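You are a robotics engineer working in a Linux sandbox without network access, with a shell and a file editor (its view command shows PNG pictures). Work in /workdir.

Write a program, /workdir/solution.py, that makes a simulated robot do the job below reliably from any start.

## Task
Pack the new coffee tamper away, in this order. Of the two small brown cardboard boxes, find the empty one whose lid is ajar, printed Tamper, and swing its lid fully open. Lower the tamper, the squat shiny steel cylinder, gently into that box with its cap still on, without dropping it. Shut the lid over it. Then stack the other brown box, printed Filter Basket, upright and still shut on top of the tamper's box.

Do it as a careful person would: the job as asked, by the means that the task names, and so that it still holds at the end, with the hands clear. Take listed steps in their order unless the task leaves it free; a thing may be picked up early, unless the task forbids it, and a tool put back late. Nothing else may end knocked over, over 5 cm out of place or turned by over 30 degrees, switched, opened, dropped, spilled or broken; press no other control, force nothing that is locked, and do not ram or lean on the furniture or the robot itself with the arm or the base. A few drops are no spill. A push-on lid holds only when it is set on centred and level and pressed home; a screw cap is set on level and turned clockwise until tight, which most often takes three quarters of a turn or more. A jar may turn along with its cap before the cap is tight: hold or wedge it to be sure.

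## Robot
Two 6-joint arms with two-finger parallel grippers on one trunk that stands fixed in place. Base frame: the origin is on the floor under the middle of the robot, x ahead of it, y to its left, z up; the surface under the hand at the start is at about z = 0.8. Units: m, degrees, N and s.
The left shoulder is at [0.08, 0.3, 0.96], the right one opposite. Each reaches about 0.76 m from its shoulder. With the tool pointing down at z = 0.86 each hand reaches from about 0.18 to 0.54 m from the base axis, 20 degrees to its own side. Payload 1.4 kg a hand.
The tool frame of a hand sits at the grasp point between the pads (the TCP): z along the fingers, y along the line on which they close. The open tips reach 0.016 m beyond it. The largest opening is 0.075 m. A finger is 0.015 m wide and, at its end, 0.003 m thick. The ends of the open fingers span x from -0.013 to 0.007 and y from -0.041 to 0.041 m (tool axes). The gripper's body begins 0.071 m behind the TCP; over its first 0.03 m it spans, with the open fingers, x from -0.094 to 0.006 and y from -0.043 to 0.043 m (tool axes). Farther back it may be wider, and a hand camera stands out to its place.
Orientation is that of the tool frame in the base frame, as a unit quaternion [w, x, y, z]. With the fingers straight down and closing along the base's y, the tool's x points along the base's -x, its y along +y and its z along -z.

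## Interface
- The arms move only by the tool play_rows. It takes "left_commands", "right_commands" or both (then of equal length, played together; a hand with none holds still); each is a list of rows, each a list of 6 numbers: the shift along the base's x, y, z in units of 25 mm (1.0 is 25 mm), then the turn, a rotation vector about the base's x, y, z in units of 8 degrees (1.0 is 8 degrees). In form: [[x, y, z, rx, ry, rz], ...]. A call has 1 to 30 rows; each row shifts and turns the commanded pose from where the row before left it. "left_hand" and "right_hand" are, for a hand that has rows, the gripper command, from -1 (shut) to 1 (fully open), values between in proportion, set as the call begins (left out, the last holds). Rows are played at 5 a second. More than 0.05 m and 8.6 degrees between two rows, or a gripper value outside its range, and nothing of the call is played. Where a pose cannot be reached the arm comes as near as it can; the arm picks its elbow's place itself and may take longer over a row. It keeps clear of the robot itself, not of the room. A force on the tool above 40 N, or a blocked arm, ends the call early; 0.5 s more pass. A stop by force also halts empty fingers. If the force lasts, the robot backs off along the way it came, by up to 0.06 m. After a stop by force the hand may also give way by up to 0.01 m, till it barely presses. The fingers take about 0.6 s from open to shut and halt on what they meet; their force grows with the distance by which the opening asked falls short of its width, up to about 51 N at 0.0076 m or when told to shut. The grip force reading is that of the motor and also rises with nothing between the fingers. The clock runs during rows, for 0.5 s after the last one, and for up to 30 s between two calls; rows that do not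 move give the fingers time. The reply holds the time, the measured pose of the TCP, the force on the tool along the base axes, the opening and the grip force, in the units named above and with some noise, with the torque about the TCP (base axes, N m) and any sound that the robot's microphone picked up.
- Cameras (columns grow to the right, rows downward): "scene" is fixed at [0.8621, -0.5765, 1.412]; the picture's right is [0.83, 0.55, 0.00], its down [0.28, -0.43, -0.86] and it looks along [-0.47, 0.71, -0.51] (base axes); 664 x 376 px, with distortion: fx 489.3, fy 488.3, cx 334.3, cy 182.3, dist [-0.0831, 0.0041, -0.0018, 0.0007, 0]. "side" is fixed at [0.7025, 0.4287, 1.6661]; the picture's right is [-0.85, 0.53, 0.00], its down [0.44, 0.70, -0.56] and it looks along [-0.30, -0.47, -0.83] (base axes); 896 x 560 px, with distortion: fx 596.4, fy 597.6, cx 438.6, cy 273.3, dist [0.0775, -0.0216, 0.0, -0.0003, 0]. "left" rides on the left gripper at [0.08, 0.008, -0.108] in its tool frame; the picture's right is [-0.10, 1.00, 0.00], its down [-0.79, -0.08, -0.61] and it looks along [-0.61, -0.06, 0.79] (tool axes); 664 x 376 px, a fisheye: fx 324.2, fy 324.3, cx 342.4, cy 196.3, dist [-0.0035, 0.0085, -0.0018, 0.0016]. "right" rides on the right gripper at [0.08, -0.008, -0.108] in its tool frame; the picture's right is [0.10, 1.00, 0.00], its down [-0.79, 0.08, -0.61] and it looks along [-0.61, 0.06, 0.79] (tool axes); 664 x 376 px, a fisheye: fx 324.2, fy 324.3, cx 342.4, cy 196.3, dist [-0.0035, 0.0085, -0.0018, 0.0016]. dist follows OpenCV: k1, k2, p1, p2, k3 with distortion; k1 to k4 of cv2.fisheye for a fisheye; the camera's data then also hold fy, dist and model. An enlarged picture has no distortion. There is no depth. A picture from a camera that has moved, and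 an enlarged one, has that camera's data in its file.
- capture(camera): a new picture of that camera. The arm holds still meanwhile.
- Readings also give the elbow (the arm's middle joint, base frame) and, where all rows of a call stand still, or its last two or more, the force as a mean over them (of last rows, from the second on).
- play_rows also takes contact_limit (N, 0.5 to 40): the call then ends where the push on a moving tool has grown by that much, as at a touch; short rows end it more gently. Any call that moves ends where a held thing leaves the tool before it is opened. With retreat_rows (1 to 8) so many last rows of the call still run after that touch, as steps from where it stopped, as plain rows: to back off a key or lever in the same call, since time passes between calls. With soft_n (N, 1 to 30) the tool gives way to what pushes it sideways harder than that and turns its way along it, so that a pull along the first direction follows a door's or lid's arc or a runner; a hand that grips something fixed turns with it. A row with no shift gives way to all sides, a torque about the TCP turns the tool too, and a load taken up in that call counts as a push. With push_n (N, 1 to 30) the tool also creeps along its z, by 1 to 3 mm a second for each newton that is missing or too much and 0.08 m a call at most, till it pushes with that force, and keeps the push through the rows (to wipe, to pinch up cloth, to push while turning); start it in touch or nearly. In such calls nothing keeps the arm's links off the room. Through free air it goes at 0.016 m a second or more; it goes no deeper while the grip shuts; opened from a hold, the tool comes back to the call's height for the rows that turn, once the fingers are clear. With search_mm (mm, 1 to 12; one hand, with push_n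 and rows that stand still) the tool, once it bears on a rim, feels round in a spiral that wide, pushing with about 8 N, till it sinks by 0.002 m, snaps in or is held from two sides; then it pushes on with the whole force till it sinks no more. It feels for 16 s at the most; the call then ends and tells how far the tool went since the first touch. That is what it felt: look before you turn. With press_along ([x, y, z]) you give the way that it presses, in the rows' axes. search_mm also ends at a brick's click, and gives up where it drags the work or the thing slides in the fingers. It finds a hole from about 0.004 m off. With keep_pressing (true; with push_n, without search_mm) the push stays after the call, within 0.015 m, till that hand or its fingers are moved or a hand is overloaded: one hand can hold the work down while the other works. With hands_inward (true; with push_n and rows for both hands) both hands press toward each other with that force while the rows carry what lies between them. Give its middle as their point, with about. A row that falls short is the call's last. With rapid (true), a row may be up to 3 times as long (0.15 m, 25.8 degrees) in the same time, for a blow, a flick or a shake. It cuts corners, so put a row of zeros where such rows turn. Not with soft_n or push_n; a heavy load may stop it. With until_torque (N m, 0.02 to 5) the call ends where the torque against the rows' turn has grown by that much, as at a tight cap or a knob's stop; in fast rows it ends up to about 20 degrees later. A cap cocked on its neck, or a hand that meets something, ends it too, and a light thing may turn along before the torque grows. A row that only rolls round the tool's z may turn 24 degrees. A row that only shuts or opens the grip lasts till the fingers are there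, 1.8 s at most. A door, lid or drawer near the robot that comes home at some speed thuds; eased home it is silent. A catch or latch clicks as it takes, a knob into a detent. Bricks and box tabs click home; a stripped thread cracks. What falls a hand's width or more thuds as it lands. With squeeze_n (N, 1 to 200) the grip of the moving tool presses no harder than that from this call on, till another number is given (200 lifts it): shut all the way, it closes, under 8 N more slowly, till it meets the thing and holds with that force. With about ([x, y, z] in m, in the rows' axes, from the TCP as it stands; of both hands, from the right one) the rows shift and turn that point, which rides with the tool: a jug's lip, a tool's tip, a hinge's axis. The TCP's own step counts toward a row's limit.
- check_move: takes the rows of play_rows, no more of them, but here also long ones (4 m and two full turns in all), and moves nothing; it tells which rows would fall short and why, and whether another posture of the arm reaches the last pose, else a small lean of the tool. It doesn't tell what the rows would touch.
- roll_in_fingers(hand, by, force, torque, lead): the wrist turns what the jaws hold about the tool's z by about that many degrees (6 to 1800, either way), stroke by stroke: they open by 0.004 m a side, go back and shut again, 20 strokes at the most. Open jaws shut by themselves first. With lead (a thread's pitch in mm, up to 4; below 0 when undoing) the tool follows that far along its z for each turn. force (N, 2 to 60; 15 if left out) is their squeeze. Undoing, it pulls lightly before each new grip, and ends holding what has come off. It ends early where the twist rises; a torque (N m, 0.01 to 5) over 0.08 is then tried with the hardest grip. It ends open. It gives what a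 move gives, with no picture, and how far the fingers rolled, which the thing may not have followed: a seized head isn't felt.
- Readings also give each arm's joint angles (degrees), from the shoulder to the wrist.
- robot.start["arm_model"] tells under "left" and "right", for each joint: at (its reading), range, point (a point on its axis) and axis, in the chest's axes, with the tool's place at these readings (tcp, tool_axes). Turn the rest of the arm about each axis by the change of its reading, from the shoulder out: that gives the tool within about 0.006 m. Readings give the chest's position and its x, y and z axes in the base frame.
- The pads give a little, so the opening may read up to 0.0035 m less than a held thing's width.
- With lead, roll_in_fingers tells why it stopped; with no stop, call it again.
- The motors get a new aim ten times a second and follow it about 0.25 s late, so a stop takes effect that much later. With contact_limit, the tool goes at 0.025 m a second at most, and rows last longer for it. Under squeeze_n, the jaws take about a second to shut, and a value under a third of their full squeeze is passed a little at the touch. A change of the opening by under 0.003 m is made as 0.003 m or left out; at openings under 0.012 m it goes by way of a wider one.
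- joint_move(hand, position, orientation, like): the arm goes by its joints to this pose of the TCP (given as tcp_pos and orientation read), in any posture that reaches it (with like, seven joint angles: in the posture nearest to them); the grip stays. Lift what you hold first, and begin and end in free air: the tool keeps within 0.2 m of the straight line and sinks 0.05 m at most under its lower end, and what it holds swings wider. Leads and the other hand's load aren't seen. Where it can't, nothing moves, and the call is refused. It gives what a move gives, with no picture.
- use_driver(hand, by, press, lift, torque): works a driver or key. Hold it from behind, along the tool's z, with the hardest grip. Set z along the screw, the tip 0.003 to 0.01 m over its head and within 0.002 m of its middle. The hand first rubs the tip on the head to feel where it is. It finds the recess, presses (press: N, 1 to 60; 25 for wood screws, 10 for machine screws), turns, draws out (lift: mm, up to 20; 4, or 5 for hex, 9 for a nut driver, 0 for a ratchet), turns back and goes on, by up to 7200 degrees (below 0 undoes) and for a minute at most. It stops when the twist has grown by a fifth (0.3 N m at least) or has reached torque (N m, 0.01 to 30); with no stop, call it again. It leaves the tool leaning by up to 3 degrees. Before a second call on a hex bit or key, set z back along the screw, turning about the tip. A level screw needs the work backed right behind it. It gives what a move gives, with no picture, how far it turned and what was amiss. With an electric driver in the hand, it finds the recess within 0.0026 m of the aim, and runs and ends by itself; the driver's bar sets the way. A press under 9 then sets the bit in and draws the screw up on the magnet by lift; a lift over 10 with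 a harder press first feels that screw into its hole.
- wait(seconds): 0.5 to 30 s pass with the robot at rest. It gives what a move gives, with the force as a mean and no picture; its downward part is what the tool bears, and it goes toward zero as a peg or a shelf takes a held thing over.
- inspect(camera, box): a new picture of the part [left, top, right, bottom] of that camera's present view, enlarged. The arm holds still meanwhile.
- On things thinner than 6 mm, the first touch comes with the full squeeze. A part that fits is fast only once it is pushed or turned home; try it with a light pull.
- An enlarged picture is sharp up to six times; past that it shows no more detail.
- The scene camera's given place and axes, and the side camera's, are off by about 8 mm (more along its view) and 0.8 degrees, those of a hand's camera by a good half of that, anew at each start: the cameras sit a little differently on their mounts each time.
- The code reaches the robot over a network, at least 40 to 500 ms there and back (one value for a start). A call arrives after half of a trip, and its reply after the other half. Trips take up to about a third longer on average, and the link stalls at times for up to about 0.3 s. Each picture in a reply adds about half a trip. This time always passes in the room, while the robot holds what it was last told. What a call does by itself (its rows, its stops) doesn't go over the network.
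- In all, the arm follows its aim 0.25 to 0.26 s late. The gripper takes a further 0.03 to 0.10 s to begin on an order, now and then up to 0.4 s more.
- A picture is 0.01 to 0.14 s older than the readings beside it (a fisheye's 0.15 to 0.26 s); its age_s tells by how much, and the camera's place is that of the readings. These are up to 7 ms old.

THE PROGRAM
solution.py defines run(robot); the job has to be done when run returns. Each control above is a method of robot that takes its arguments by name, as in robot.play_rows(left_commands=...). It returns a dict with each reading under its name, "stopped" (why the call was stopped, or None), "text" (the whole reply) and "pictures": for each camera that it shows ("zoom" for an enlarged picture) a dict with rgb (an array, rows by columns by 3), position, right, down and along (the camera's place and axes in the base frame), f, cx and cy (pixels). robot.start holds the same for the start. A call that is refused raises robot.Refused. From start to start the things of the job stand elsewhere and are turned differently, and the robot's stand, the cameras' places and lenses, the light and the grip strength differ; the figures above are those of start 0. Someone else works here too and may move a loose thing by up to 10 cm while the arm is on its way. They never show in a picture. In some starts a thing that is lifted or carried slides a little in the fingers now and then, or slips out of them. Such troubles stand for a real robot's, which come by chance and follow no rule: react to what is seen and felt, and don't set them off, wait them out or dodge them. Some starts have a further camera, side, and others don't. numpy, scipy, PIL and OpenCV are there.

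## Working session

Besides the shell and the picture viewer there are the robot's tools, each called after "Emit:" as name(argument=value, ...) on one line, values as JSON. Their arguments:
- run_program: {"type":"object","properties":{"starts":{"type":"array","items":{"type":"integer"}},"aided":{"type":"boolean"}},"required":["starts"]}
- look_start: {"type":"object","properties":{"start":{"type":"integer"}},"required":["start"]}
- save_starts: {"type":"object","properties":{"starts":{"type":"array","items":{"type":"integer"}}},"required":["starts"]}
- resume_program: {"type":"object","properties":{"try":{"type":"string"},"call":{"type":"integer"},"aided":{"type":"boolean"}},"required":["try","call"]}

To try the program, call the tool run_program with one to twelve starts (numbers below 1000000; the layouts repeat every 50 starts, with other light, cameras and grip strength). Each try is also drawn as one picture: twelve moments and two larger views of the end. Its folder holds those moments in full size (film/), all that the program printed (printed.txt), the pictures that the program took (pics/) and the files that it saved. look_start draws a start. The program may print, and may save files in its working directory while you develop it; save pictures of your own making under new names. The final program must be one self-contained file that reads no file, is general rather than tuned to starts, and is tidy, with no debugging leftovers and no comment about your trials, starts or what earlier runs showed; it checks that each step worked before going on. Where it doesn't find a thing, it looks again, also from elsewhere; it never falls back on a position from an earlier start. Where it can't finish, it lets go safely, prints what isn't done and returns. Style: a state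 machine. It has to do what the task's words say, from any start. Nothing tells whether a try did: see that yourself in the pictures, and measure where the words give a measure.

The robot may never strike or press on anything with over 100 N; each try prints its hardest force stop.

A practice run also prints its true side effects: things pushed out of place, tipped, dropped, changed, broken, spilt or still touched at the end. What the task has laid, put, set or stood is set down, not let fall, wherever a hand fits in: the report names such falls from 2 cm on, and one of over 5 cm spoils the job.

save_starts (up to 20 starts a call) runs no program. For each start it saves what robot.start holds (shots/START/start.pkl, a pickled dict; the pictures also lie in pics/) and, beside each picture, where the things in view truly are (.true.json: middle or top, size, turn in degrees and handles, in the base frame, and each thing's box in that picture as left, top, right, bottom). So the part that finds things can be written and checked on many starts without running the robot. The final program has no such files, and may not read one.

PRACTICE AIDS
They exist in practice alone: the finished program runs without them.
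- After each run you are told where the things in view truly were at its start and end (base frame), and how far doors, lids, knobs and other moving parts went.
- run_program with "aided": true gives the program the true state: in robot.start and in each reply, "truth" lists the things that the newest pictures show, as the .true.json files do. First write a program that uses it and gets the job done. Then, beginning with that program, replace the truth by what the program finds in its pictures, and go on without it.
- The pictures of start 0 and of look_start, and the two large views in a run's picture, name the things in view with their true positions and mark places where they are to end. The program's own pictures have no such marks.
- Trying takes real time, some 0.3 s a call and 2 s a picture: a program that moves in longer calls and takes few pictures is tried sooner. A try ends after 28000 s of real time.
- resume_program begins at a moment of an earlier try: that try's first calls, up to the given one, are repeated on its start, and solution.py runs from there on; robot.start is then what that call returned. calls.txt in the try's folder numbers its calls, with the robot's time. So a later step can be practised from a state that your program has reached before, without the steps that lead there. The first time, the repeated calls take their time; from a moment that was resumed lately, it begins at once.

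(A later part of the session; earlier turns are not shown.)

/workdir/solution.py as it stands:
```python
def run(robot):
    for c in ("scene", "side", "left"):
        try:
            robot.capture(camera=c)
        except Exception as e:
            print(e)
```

```bash
cd /workdir && cp v/final_d.py solution.py && wc -l solution.py src/*.py && diff -r v/src_d src | head -150; ls runs/050_start780/pics | tail
```

```text
  2040 solution.py
   360 src/arm.py
   106 src/dev.py
    54 src/head.py
   677 src/job.py
   417 src/plan.py
   554 src/vision.py
  4208 total
diff -r v/src_d/dev.py src/dev.py
56c56
<             name = next(t.name for t in JOB.table.things if t.model is model); tp = REC.pose(name)
---
>             name = next(t.name for t in JOB.table.things if t.model.height == model.height); tp = REC.pose(name)
70a71,75
> _oh = Job.overhang
> def _overhang(self):
>     d = _oh(self); print('  overhang', None if d is None else (d * 1000).round(1), REC.brief())
>     return d
> Job.overhang = _overhang
diff -r v/src_d/job.py src/job.py
25a26
> UNDER = slack(0.008, 0.0015, 1.5, 4, 0)
221c222,223
<         arm, top = self.move.arm, self.seat(self.basket)[2]
---
>         """Sets the basket box down and, before letting go, sets it anew while it stands off the middle."""
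>         arm, box, top = self.move.arm, self.box, self.seat(self.basket)[2]
224,225c226,234
<         arm.reach(self.over(self.box.pose, top + 0.012), 0.03, np.eye(3) / [0.002, 0.002, 0.003])
<         self.set_down(self.over(self.box.pose, top), 0.007)
---
>         for lifts in itertools.count():
>             arm.reach(self.over(box.pose, top + 0.012), 0.03, np.eye(3) / [0.002, 0.002, 0.003])
>             self.set_down(self.over(box.pose, top), 0.007)
>             overhang = self.overhang()
>             if overhang is None or np.linalg.norm(overhang) < 0.006 or lifts == 2:
>                 break
>             box.pose.p = box.pose.p - (overhang + arm.lag) * [1, 1, 0]
>             arm.relax()
>             arm.line(raised(arm.pose, 0.012), 0.03)
383a393,404
> 
>     def overhang(self):
>         """From the middle of the tamper box's top to that of the held basket box's foot, which stands on it, by the
>         first fixed camera that shows both; None if none does."""
>         box, seat = self.box.pose.standing(), self.seat(self.basket)
>         above, below = self.basket.model, Box(*self.box.model.size, shut=True)
>         for camera in reversed(self.cameras):
>             view = self.enlarged(camera, self.overview(camera), box.p + 0.02 * UP)
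>             upper = fit(view, above, Pose(box.p + seat, about_z(self.carried().yaw)), WIDE)
>             lower = fit(view.without([upper.at(above.hull())]), below, Pose(upper.p - seat, box.R), UNDER)
>             if min(upper.merit, lower.merit) > Box.trust:
>                 return (upper.p - lower.at(seat)) * [1, 1, 0]
diff -r v/src_d/vision.py src/vision.py
236c236,237
<         self.a, self.b, self.height, self.shut = depth / 2, width / 2, height, shut
---
>         self.size, self.shut = (depth, width, height), shut
>         self.a, self.b, self.height = depth / 2, width / 2, height
544c545
<     model, maps = Box(2 * model.a, 2 * model.b, model.height), EdgeMaps(view, pose.at(0.05 * UP), 0.12)
---
>     model, maps = Box(*model.size), EdgeMaps(view, pose.at(0.05 * UP), 0.12)
104_scene.json
104_scene.png
105_side.json
105_side.png
106_left.json
106_left.png
```

```bash
cd /workdir && cat src/job.py
```

```text
# ---------------------------------------------------------------- the job

class State(Enum):
    PREPARE = auto()
    SURVEY = auto()
    OPEN_LID = auto()
    PICK = auto()
    NUDGE = auto()
    SET_ASIDE = auto()
    LOWER_IN = auto()
    SHUT_LID = auto()
    STACK = auto()
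    LEAVE_SHUT = auto()
    CHECK = auto()
    RECOVER = auto()
    GIVE_UP = auto()
    DONE = auto()


SURE = 0.54                     # the least merit of a fit that is believed anywhere
WIDE, CLOSE = slack(0.017, 0.015, 3, 6, 6), slack(0.005, 0.004, 1.5, 2, 3)
OVERHEAD, FELT = slack(0.006, 0.007, 1.5, 2, 2), slack(0.005, 0.0015, 1.5, 3, 2)
IN_HAND, PUSHED = slack(0.004, 0.005, 4, 2, 0), slack(0.008, 0.004, 3, 5, 12)
UNDER = slack(0.008, 0.0015, 1.5, 4, 0)
MOST_SETBACKS, MOST_STATES = 10, 100


def apart(a, b):
    return np.linalg.norm((a - b)[:2]) > 0.05


def likeliest(found):
    """Of the (rank, pose, thing) found, the best one, or the best two that are two things at two places."""
    pairs = [(a, b) for a, b in itertools.combinations(found, 2) if a[2] is not b[2] and apart(a[1].p, b[1].p)]
    return max(pairs + [(entry,) for entry in found], key=lambda entries: sum(e[0] - 0.45 for e in entries), default=())


class Job:
    """A state machine: each state's method does one step, checks it, and returns the next state."""

    def __init__(self, robot):
        self.robot = robot
        readings = dict(robot.start)
        self.arms = [Arm(robot, side, readings) for side in ("left", "right")]
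        self.cameras = [name for name in ("side", "scene") if name in robot.start["pictures"]]
        self.box = Thing("tamper box", Box(0.066, 0.068, 0.068))
        self.tamper = Thing("tamper", Tamper(), width=0.049, force=60, weight=5.5,
                            holds=((0.032, 0.003, 0.0), (0.054, -0.003, 0.3), (0.058, -0.004, 5.0)),
                            leeway=0.002, cruise=0.03)
        self.basket = Thing("basket box", Box(0.068, 0.068, 0.064, shut=True), width=0.068, force=14, weight=0.5,
                            holds=((0.034, 0.002, 0.0), (0.046, 0.002, 0.3), (0.046, -0.016, 1.0), (0.05, -0.021, 4.0)))
        self.table = Table([self.box, self.tamper, self.basket])
        self.lid = self.lid_seen = LID_AJAR      # as far as it was last pushed or seen, and as far as it was seen
        self.packed = self.lost = self.basket_ajar = False
        self.move = self.grip = self.origin = None
        self.setbacks = self.vain_looks = 0

    def run(self):
        state = State.PREPARE
        for count in itertools.count():
            if state is State.DONE:
                return
            if count > MOST_STATES or self.setbacks > MOST_SETBACKS:
                state = State.GIVE_UP
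            try:
                state = getattr(self, state.name.lower())()
            except (Setback, self.robot.Refused) as trouble:
                print(f"{state.name}: {trouble}")
                self.setbacks += 1
                state = State.DONE if state is State.GIVE_UP else State.RECOVER

    @property
    def cargo(self):
        return self.basket if self.packed else self.tamper

    @property
    def wanted(self):
        """The things that are neither packed away nor in the hand."""
        return [thing for thing in self.table.things
                if not (self.packed and thing is self.tamper or self.grip and thing is self.cargo)]

    def missing(self, kind=object):
        return [thing for thing in self.wanted if not thing.pose and isinstance(thing.model, kind)]

    @property
    def stacked(self):
        if not (self.box.pose and self.basket.pose) or self.grip:
            return False
        offset = self.box.pose.local(self.basket.pose.p)
        return np.linalg.norm(offset[:2]) < 0.018 and offset[2] > self.box.model.height / 2

    def next_step(self):
        if not self.packed:
            return State.PICK if self.box.pose.lid > LID_OPEN else State.OPEN_LID
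        if self.stacked:
            return State.CHECK
        return State.PICK if self.box.pose.lid < LID_SHUT else State.SHUT_LID

    def seat(self, thing):
        """Where a thing belongs, in the frame of the tamper's box."""
        return self.box.model.seat(thing is self.tamper)

    # ---- states

    def prepare(self):
        for arm in self.arms:
            arm.line(raised(arm.pose, 0.085), opening=MAX_OPENING, hold=3)
            arm.calibrate()
            self.park(arm)
            if arm.mount_support < 0.5:
                arm.calibrate()
        return State.SURVEY

    def survey(self):
        """Finds the things with the fixed cameras and, where those don't show them, with the hands' cameras."""
        before = {thing: thing.pose for thing in self.table.things}
        for thing in self.wanted:
            thing.pose = None
        views = []
        for view, enlarge in self.overviews():
            views.append(view)
            self.find(view, enlarge, before)
        if not self.grip:
            self.table.forget()
        for view in views:
            self.table.carve(view, 0.45 if view.fisheye else 2.0)
        missing = self.missing()
        self.lost = bool(missing)
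        for thing in missing:
            thing.pose = before[thing]
        if missing and self.grip and self.box.pose:
            return self.replan(direct=False)
        if missing:
            raise Setback("can't find the " + " or the ".join(thing.name for thing in missing))
        return self.replan() if self.grip else self.next_step()

    def open_lid(self):
        self.watch(self.swing_lid(True), self.box, PUSHED)
        if self.lid < LID_OPEN:
            raise Setback("the lid is not fully open")
        return self.next_step()

    def shut_lid(self):
        """An open box's rim looks much like a shut lid, so the tamper must not show either. That can be told only
        from above: from the side, its top looks like the lid's edges."""
        arm, box = self.swing_lid(False), self.box
        view = arm.look()
        self.watch(arm, box, PUSHED, view)
        seen = box.pose
        self.believe(box, Pose(seen.p, seen.R, LID_STOP))
        from_above = unit(seen.local(view.p) - box.model.height * UP)[2] > 0.15
        if from_above and self.seated(view, self.tamper):
            raise Setback("the tamper still shows")
        self.believe(box, seen)
        if self.lid > LID_SHUT:
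            raise Setback("the lid is not quite shut")
        return self.next_step()

    def pick(self):
        thing = self.cargo
        move = self.close_in(thing, self.plan_move)
        if not move and thing is self.basket:
            return State.NUDGE
        if not move:
            raise Setback("no arm can get at the tamper")
        self.move = move
        move.arm.set_fingers(0, thing.force)
        if not self.fingers_hold():
            raise Setback(f"the fingers missed the {thing.name}")
        self.watch(move.arm, thing, CLOSE)
        self.origin = thing.pose
        self.note_grip()
        return self.delivery()

    def nudge(self):
        """Turns the basket box where it stands so far off that the fingers can only take it face on."""
        thing = self.basket
        nudge = self.close_in(thing, lambda: plan_nudge(self.table, self.arms, thing))
        if not nudge:
            raise Setback("no arm can get at the basket box")
        arm, start = nudge.arm, nudge.arm.pose
        arm.line(thing.pose.tool(nudge.end), 0.015)
        arm.line(start, 0.04)
        arm.line(drawn_back(start, FAR))
        thing.pose = thing.pose.moved(np.r_[0, 0, 0, nudge.turn * UP, 0])
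        self.watch(arm, thing, slack(0.015, 0.005, 2, 12, 0))
        return State.PICK

    def set_aside(self):
        """Stands the thing on a free place of the table, to be taken anew from there."""
        arm, place = self.move.arm, self.move.place
        self.travel(arm, self.over(place, 0.03))
        self.check_grip()
        self.set_down(self.over(place, 0.0), 0.018)
        self.let_go(MAX_OPENING)
        if self.cargo is self.basket:
            return State.LEAVE_SHUT
        arm.line(drawn_back(arm.pose, FAR))
        self.watch(arm, self.tamper, WIDE)
        return self.next_step()

    def lower_in(self):
        arm, tamper, box = self.move.arm, self.tamper, self.box
        rim = box.model.height
        self.bring_over(rim + 0.02)
        self.enter_box()
        self.set_down(self.over(box.pose, self.seat(tamper)[2]), 0.007)
        self.let_go(tamper.width + RELEASE)
        self.slip_out()
        arm.line(drawn_back(arm.pose, NEAR), opening=MAX_OPENING)
        view = arm.look()
        tamper.pose = None
        self.watch(arm, box, CLOSE, view)
        self.find_seated(view, tamper)
        if not self.packed:
            raise Setback("the tamper doesn't show in its box")
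        return self.next_step()

    def stack(self):
        """Sets the basket box down and, before letting go, sets it anew while it stands off the middle."""
        arm, box, top = self.move.arm, self.box, self.seat(self.basket)[2]
        self.bring_over(top + 0.022)
        self.check_grip()
        for lifts in itertools.count():
            arm.reach(self.over(box.pose, top + 0.012), 0.03, np.eye(3) / [0.002, 0.002, 0.003])
            self.set_down(self.over(box.pose, top), 0.007)
            overhang = self.overhang()
            if overhang is None or np.linalg.norm(overhang) < 0.006 or lifts == 2:
                break
            box.pose.p = box.pose.p - (overhang + arm.lag) * [1, 1, 0]
            arm.relax()
            arm.line(raised(arm.pose, 0.012), 0.03)
        self.let_go(MAX_OPENING)
        return State.LEAVE_SHUT

    def leave_shut(self):
        """Takes the open fingers off the basket box, on the level if there is room, lest they lift its lid in passing.
        A lid that has been lifted all the same is pressed down again."""
        arm, basket = self.move.arm, self.basket
        level = arm.pose[0] + 0.05 * unit(np.cross(UP, arm.pose[1][:, 1])), arm.pose[1]
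        here, there = (self.table.cost(arm, [pose], MAX_OPENING, [(basket, None)]) for pose in (arm.pose, level))
        arm.line(level if there < here + 2 else drawn_back(arm.pose, NEAR), 0.03)
        arm.line(drawn_back(arm.pose, 0.055))
        for presses in itertools.count():
            view = arm.look()
            seen, shut = fit_lid(view, basket.model, basket.pose), fit(view, basket.model, basket.pose, CLOSE)
            self.basket_ajar = seen.lid > LID_FLUSH and seen.merit > max(shut.merit + 0.04, basket.model.trust)
            if not self.basket_ajar or presses == 2:
                break
            self.press_lid(arm, seen)
        self.watch(arm, basket, CLOSE, view)
        if not (self.stacked or self.move.place):
            raise Setback("the basket box doesn't stand on the other")
        return self.next_step()

    def check(self):
        """With the hands clear, looks whether the stack still stands."""
        for arm in self.arms:
            self.park(arm)
        verdicts = []
        for camera in self.cameras:
            view = self.enlarged(camera, self.overview(camera), self.basket.pose.p - 0.02 * UP)
            verdicts.append(self.table.sight(view, self.basket, self.basket.pose.upright(), WIDE))
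            if verdicts[-1].merit > self.basket.model.trust:
                break
        else:
            if any(pose.seen > 0.7 for pose in verdicts):
                self.basket.pose = None
                raise Setback("the stack doesn't show any more")
        print("The tamper is packed, its box is shut, and the basket box stands on it.")
        if self.basket_ajar:
            print("Not done: the basket box's lid still looks ajar.")
        return State.DONE

    def recover(self):
        """Draws back, keeping hold of what is still held, so that the table can be surveyed again."""
        if self.grip and self.fingers_hold():
            arm = self.move.arm
            height = max(TABLE_Z + 0.12 - self.carried().p[2], 0.005)
            arm.play([arm.pose] * 4 + straight(arm.pose, raised(arm.pose, height), 0.05), load=self.cargo.weight)
            self.travel(arm, arm.aside())
            self.check_grip(keep=False)
            return State.SURVEY
        self.grip = None
        for arm in self.arms:
            if not arm.resting:
                arm.relax(load=0.0)
                arm.set_fingers(MAX_OPENING if arm.opening > 0.02 else 0.0, 5)
                arm.line(drawn_back(arm.pose, 0.05), 0.05)
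                self.park(arm)
        return State.CHECK if self.stacked else State.SURVEY

    def give_up(self):
        """Tells what is left to do, stands what is held back where it was taken, and draws the hands clear."""
        steps = ["open the tamper's box", "lower the tamper into it", "shut its lid", "stack the basket box on it"]
        done = 2 + int(self.lid_seen < LID_SHUT) if self.packed else int(self.lid_seen > LID_OPEN)
        print("Not done: " + "; ".join(steps[done:]) + ".")
        if self.grip and self.fingers_hold():
            self.move.turn = 0.0
            with suppress(Setback):
                self.travel(self.move.arm, self.over(self.origin, 0.03))
            self.move.arm.touch_down(0.2)
            self.let_go(MAX_OPENING)
        self.grip = None
        self.recover()
        return State.DONE

    # ---- finding things

    def overview(self, camera):
        return self.masked(self.robot.capture(camera=camera)["pictures"][camera])

    def masked(self, pic):
        view = View(pic)
        for arm in self.arms:
            arm.mask(view)
        return view

    def enlarged(self, camera, view, place):
        half = 0.12 * view.scale(place) * np.array([view.w / view.h, 1])
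        size = np.array([view.w, view.h])
        corner = np.clip(view.pixels(place + 0.05 * UP) - half, 0, size - 2 * half)
        box = np.r_[corner, corner + 2 * half].astype(int).tolist()
        return self.masked(self.robot.inspect(camera=camera, box=box)["pictures"]["zoom"])

    def overviews(self):
        """Views of the table, each with a means to enlarge a place, till all that is wanted has been found."""
        for camera in self.cameras:
            view = self.overview(camera)
            yield view, partial(self.enlarged, camera, view)
        for arm in self.arms:
            for distance, tilt in ((0.28, 18), (0.38, 35), (0.48, 45)):
                if self.grip or not self.missing():
                    break
                self.travel(arm, arm.lookout(-0.45, distance, 1.01, tilt))
                view = arm.look()
                yield view, lambda place: view
            if not self.grip:
                self.park(arm)

    def find(self, view, enlarge, before):
        """Looks closer for the things that have no pose: at their last ones, which before holds, then elsewhere."""
        def free(place):
            return all(apart(thing.pose.p, place) for thing in self.table.things if thing.pose)

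        for thing in self.missing():
< truncated lines 349-380 >
...g].p)[:2]) if before[thing] else 0.0
                yield pose.rank - max(way - 0.1, 0), pose, thing

    def seated(self, view, thing):
        """The thing's pose if it shows where it belongs: in the box or on it."""
        box = self.box.pose
        pose = self.table.sight(view, thing, Pose(box.at(self.seat(thing)), box.R), slack(0.003, 0.004, 2, 2, 0))
        return pose if pose.merit > thing.model.trust else None

    def find_seated(self, view, thing):
        thing.pose = pose = self.seated(view, thing)
        if pose and thing is self.tamper and np.linalg.norm(self.box.pose.local(pose.p) - self.seat(thing)) < 0.009:
            self.packed, thing.pose = True, None

    def overhang(self):
        """From the middle of the tamper box's top to that of the held basket box's foot, which stands on it, by the
        first fixed camera that shows both; None if none does."""
        box, seat = self.box.pose.standing(), self.seat(self.basket)
        above, below = self.basket.model, Box(*self.box.model.size, shut=True)
        for camera in reversed(self.cameras):
            view = self.enlarged(camera, self.overview(camera), box.p + 0.02 * UP)
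            upper = fit(view, above, Pose(box.p + seat, about_z(self.carried().yaw)), WIDE)
            lower = fit(view.without([upper.at(above.hull())]), below, Pose(upper.p - seat, box.R), UNDER)
            if min(upper.merit, lower.merit) > Box.trust:
                return (upper.p - lower.at(seat)) * [1, 1, 0]

    def believe(self, thing, pose):
        thing.pose = pose
        if thing is self.box:
            self.lid = self.lid_seen = pose.lid

    def watch(self, arm, thing, sigma, view=None):
        """Takes a thing's pose from the hand's camera and returns how far it is from the last one."""
        view, prior, first = view or arm.look(), thing.pose.standing(), sigma is WIDE
        pose = self.table.sight(view, thing, prior if first else thing.pose, sigma, first and thing is self.box)
        if pose.merit < thing.model.trust:
            self.table.blind_spots.append(arm.pose)
            raise Setback(f"the {thing.name} isn't where it was last seen")
        if not self.may_be(thing, pose):
            self.basket.pose, thing.pose, self.lid = pose, None, LID_AJAR
            raise Setback("that box is shut, so it must be the basket box")
        self.believe(thing, pose)
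        self.table.carve(view, 0.35)
        return np.linalg.norm((pose.upright().p - prior.p)[:2]) + 0.05 * abs(wrap(pose.yaw - prior.yaw))

    # ---- moving the hands

    def park(self, arm):
        if not arm.resting:
            arm.play(self.table.route(arm, arm.rest))

    def travel(self, arm, pose):
        for other in self.arms:
            if other is not arm:
                self.park(other)
        if np.linalg.norm(pose[0] - arm.pose[0]) < 0.03 and np.linalg.norm(turn_between(arm.pose[1], pose[1])) < 0.2:
            path = straight(arm.pose, pose, 0.08)
        else:
            path = self.table.route(arm, pose, self.grip and (self.cargo, self.grip.at(self.cargo.model.hull())))
        load = self.cargo.weight if self.grip else 0.0
        arm.play([arm.pose] * (5 if load > arm.load else 0) + path, load=load)

    def look_closer(self, thing):
        """Takes a thing's pose anew from the nearer hand."""
        arm = min(self.arms, key=lambda arm: arm.distance_to(thing.pose.p))
        distance = np.clip(arm.distance_to(thing.pose.p) - 0.1, 0.25, 0.56)
        heading = arm.heading_to(thing.pose.p) * arm.outward
        self.travel(arm, arm.lookout(heading, distance, 0.96, np.interp(distance, [0.25, 0.56], [10, 50])))
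        self.watch(arm, thing, WIDE)

    def plan_move(self):
        """The best move for the cargo; none if it is awkward and turning the basket box would help."""
        move = MovePlanner(self.table, self.arms, self.cargo, self.box).plan()
        awkward = move and self.packed and move.cost > 12
        return None if awkward and plan_nudge(self.table, self.arms, self.basket) else move

    def close_in(self, thing, planner):
        """Plans a grasp or push and brings the hand to its beginning, looking again on the way. Returns the plan."""
        for _ in range(4):
            plan = planner() or self.look_closer(thing) or planner()
            if not plan:
                return None
            arm = plan.arm
            self.travel(arm, drawn_back(thing.pose.standing().tool(plan.entry(thing.pose.lid)), FAR))
            if abs(arm.opening - plan.opening) > 0.003:
                arm.set_fingers(plan.opening, 5)
            if self.watch(arm, thing, WIDE) < 0.012:
                break
        first = thing.pose
        for stage, within in ((partial(plan.hover, thing.model), [0.004, 0.001, 0.004]), (plan.entry, thing.leeway)):
            for _ in range(3):
                pose = thing.pose.tool(stage(thing.pose.lid))
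                tolerance = pose[1] / within
                arm.reach(pose, 0.04, tolerance)
                thing.pose = first
                if self.watch(arm, thing, CLOSE) > 0.015:
                    raise Setback(f"the {thing.name} has moved")
                if np.linalg.norm((thing.pose.tool(stage(thing.pose.lid))[0] - arm.pose[0]) @ tolerance) < 1.4:
                    break
        return plan

    def swing_lid(self, opens):
        """Pushes the lid round its hinge with a finger, and returns the arm that did it."""
        box = self.box
        stroke = self.close_in(box, lambda: plan_stroke(self.table, self.arms, box, opens))
        if not stroke:
            raise Setback("no arm can get at the lid")
        arm, lids = stroke.arm, stroke.angles(box.pose.lid)
        for part in np.array_split(lids, 1 + len(lids) // 8):
            corners = [arm.pose] + [box.pose.tool(stroke.pushing(lid)) for lid in part]
            speed = 0.025 if opens or part[-1] > 0.2 else 0.01
            arm.play([pose for a, b in zip(corners, corners[1:]) for pose in straight(a, b, speed)], hold=0)
            self.lid = box.pose.lid = part[-1]
            if part[-1] != stroke.end and not self.lid_follows(arm, opens):
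                arm.line(corners[0], 0.025)
                arm.line(box.pose.tool(stroke.at(part[0], 0.02)), 0.025)
                raise Setback("the lid doesn't follow the finger")
        if not opens:
            arm.touch_down(0.028)
            arm.relax()
        self.lid = box.pose.lid = LID_STOP * opens
        clear = box.pose.tool(stroke.exit())
        arm.line(clear, 0.03)
        arm.line(drawn_back(clear, 0.05))
        return arm

    def press_lid(self, arm, pose):
        """Presses the basket box's lid down in its middle with the shut fingers, and comes back."""
        start, model = arm.pose, self.basket.model
        tip = min(finger_points(0.0, 1, TIP[2:]) @ start[1].T, key=lambda point: point[2])
        on_lid = pose.upright().at(model.seat(False)) - tip, start[1]
        above = raised(on_lid, 0.015 + model.lid_length * math.sin(pose.lid))
        aloft = raised(start, max(above[0][2] - start[0][2], 0))
        arm.line(aloft, opening=0.0, hold=5)
        arm.line(above, 0.05)
        arm.line(raised(on_lid, 0.008), 0.015)
        arm.touch_down(0.022)
        arm.relax()
        arm.line(above, 0.03)
        arm.line(aloft, 0.05)
        arm.line(start, opening=MAX_OPENING, hold=4)

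    def lid_follows(self, arm, opens):
        """Whether the lid, as far as it shows, has come as far as it was pushed, and the box has stayed down."""
        pose = self.box.pose
        seen = self.table.sight(arm.look(), self.box, pose, slack(0.006, 0.004, 4, 3, 10))
        lag, lean = (pose.lid - seen.lid) * (1 if opens else -1), abs(seen.R[:, 2] @ pose.R[:, 0])
        return seen.merit < self.box.model.trust or (lag < np.radians(12) and lean < np.radians(6))

    # ---- carrying

    def fingers_hold(self):
        return -0.006 < self.move.arm.opening - self.cargo.width < 0.012

    def note_grip(self):
        (p, R), pose = self.move.arm.pose, self.cargo.pose
        self.grip = Pose((pose.p - p) @ R, R.T @ pose.R)

    def carried(self):
        p, R = self.move.arm.pose
        return Pose(p + R @ self.grip.p, R @ self.grip.R)

    def over(self, place, height):
        """The tool pose at which the held thing's foot is this high over a place, turned as planned."""
        R = about_z(self.move.turn) @ self.grip.R.T
        p, R = place.tool((height * UP - R @ self.grip.p, R))
        leaned = self.move.arm.attainable((p, R))[1]
        return p + (R - leaned) @ self.grip.p, leaned

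    def check_grip(self, keep=True):
        """Sees how the thing sits in the fingers now, and returns the view."""
        thing, view = self.cargo, self.move.arm.look()
        if not self.fingers_hold():
            raise Setback(f"the {thing.name} has slipped out of the fingers")
        for sigma in (IN_HAND, 3 * IN_HAND):
            thing.pose = fit(view, thing.model, self.carried(), sigma)
            if thing.pose.merit > thing.model.trust:
                self.note_grip()
                return view
        thing.pose = self.carried()
        if keep:
            raise Setback(f"can't make out how the {thing.name} sits in the fingers")

    def replan(self, direct=True):
        move = MovePlanner(self.table, self.arms, self.cargo, self.box).plan(self.move, direct)
        if move is None:
            raise Setback(f"no place to take the {self.cargo.name} to")
        self.move = move
        return self.delivery()

    def delivery(self):
        return State.SET_ASIDE if self.move.place else State.STACK if self.packed else State.LOWER_IN

    def vantage(self, height):
        """A tool pose beside the box and near it, dipped if need be, from which the box shows past the held thing."""
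        arm, held = self.move.arm, self.grip.at(self.cargo.model.hull())
        p, R = self.over(self.box.pose.upright(), height)
        across, wanted = unit(R[:, 1] * [1, 1, 0]), min(0.7 + 0.12 * self.vain_looks, 0.95)
        askew = min(0.012 * (1 + self.vain_looks), 0.035)

        def option(side, back, dip):
            shift = side * across - back * np.cross(across, UP) + 0.03 * dip * UP
            pose = p + shift, rotvec(dip * across) @ R
            points = np.vstack([arm.shape(pose, MAX_OPENING)[0], Pose(*pose).at(held)])
            way_in = points - np.linspace(0, 0.8, 7)[:, None, None] * shift
            unseen = max(wanted - arm.would_show(self.box, raised(pose, askew), held), 0)
            cost = (2 * unseen + 3 * np.linalg.norm(shift) + 0.4 * dip + 0.5 * np.linalg.norm(pose[0] - arm.pose[0])
                    + 0.02 / max(arm.kin.inverse(*pose)[1], 0.01)
                    + 100 * max(0.02 - self.table.gaps(way_in, 0.0, [self.cargo]).min(), 0)
                    + 20 * self.table.crowding(self.table.clutter, points, 0.0))
            return cost, pose

        options = itertools.product((-0.11, -0.08, 0.08, 0.11), (0, 0.02, 0.045, 0.075, 0.11), (0, 0.2, 0.4))
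        return min(itertools.starmap(option, options), key=lambda entry: entry[0])[1]

    def bring_over(self, height):
        """Looks at the box from beside it, then brings the held thing over it, this high above its foot."""
        arm, box = self.move.arm, self.box
        for _ in range(3):
            level = box.pose.upright().p[2]
            self.travel(arm, self.vantage(height + 0.005))
            view = self.check_grip()
            self.vain_looks += 1
            moved = self.watch(arm, box, WIDE, view)
            self.vain_looks = 0
            if moved > 0.05 or arm.kin.inverse(*self.over(box.pose, height))[1] < 0:
                raise Setback("the box has moved")
            if moved < 0.02 and abs(box.pose.upright().p[2] - level - 0.005) < 0.016:
                break
        arm.line(self.over(box.pose, height), 0.06)

    def centre(self, aim, sigma):
        """Brings the tamper to just over the box's rim, looking and correcting. Returns the last view."""
        arm, rim = self.move.arm, self.box.model.height
        for height in rim + np.array([0.013, 0.007, 0.007, 0.007, 0.007]):
            arm.reach(aim(height), 0.03, np.eye(3) / [0.0008, 0.0008, 0.003])
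            view = self.check_grip()
            self.watch(arm, self.box, sigma, view)
            if height < rim + 0.01 and np.linalg.norm((aim(height)[0] - arm.pose[0])[:2]) < 0.0012:
                break
        return view

    def enter_box(self):
        """Lowers the tamper most of the way into the box. If it meets the rim it is lifted again, and the next try
        goes by the height at which that was felt, and shies away from the side to which the box has dragged it."""
        arm, box, rim = self.move.arm, self.box, self.box.model.height
        sigma, shy = OVERHEAD, np.zeros(3)

        def aim(height):
            p, R = self.over(box.pose, height)
            return p + shy, R

        for _ in range(4):
            view = self.centre(aim, sigma)
            for depth in (0.0, 0.004, 0.008, 0.012, 0.017, 0.026, 0.04):
                arm.line(aim(rim - depth), 0.015)
                drag = np.linalg.norm(arm.lag[:2])
                if arm.lag[2] < -0.0075 or drag > 0.005:
                    break
            else:
                return
            ray, rise = box.pose.at(rim * UP) - view.p, arm.pose[0][2] - aim(rim)[0][2]
            shy = 0.0015 * unit(arm.lag * [1, 1, 0]) * (drag > 0.004)
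            arm.relax()
            arm.line(aim(rim + 0.018 + max(rise, 0)), 0.03)
            if rise > -0.008:
                box.pose.p, sigma = box.pose.p + ray * rise / ray[2], FELT
        raise Setback("the tamper keeps meeting the rim")

    def set_down(self, pose, doubt):
        """Lowers the tool to within doubt of the pose, then on till the held thing stands."""
        self.move.arm.line(raised(pose, doubt), 0.025)
        if not self.move.arm.touch_down(2 * doubt + 0.008):
            raise Setback(f"nothing bears the {self.cargo.name}")

    def slip_out(self):
        """Lifts the barely opened fingers out of the box; if it comes along, tries again with them less open."""
        arm, box, down = self.move.arm, self.box, self.move.arm.pose
        for opening in (self.tamper.width + 0.0005, self.tamper.width - 0.0005, None):
            arm.line(raised(down, 0.022), 0.03)
            halfway = Pose(box.pose.p + 0.008 * UP, box.pose.R, box.pose.lid)
            if fit(arm.look(), box.model, halfway, slack(0.003, 0.009, 2, 2, 2)).p[2] - box.pose.p[2] < 0.011:
                return
            arm.line(down, 0.02)
            if opening is None:
                raise Setback("the fingers stick in the box")
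            arm.set_fingers(0, 5)
            arm.set_fingers(opening, 2)

    def let_go(self, opening):
        arm = self.move.arm
        arm.relax(load=0.0)
        self.cargo.pose, self.grip = self.carried(), None
        arm.set_fingers(opening)


def run(robot):
    Job(robot).run()
```

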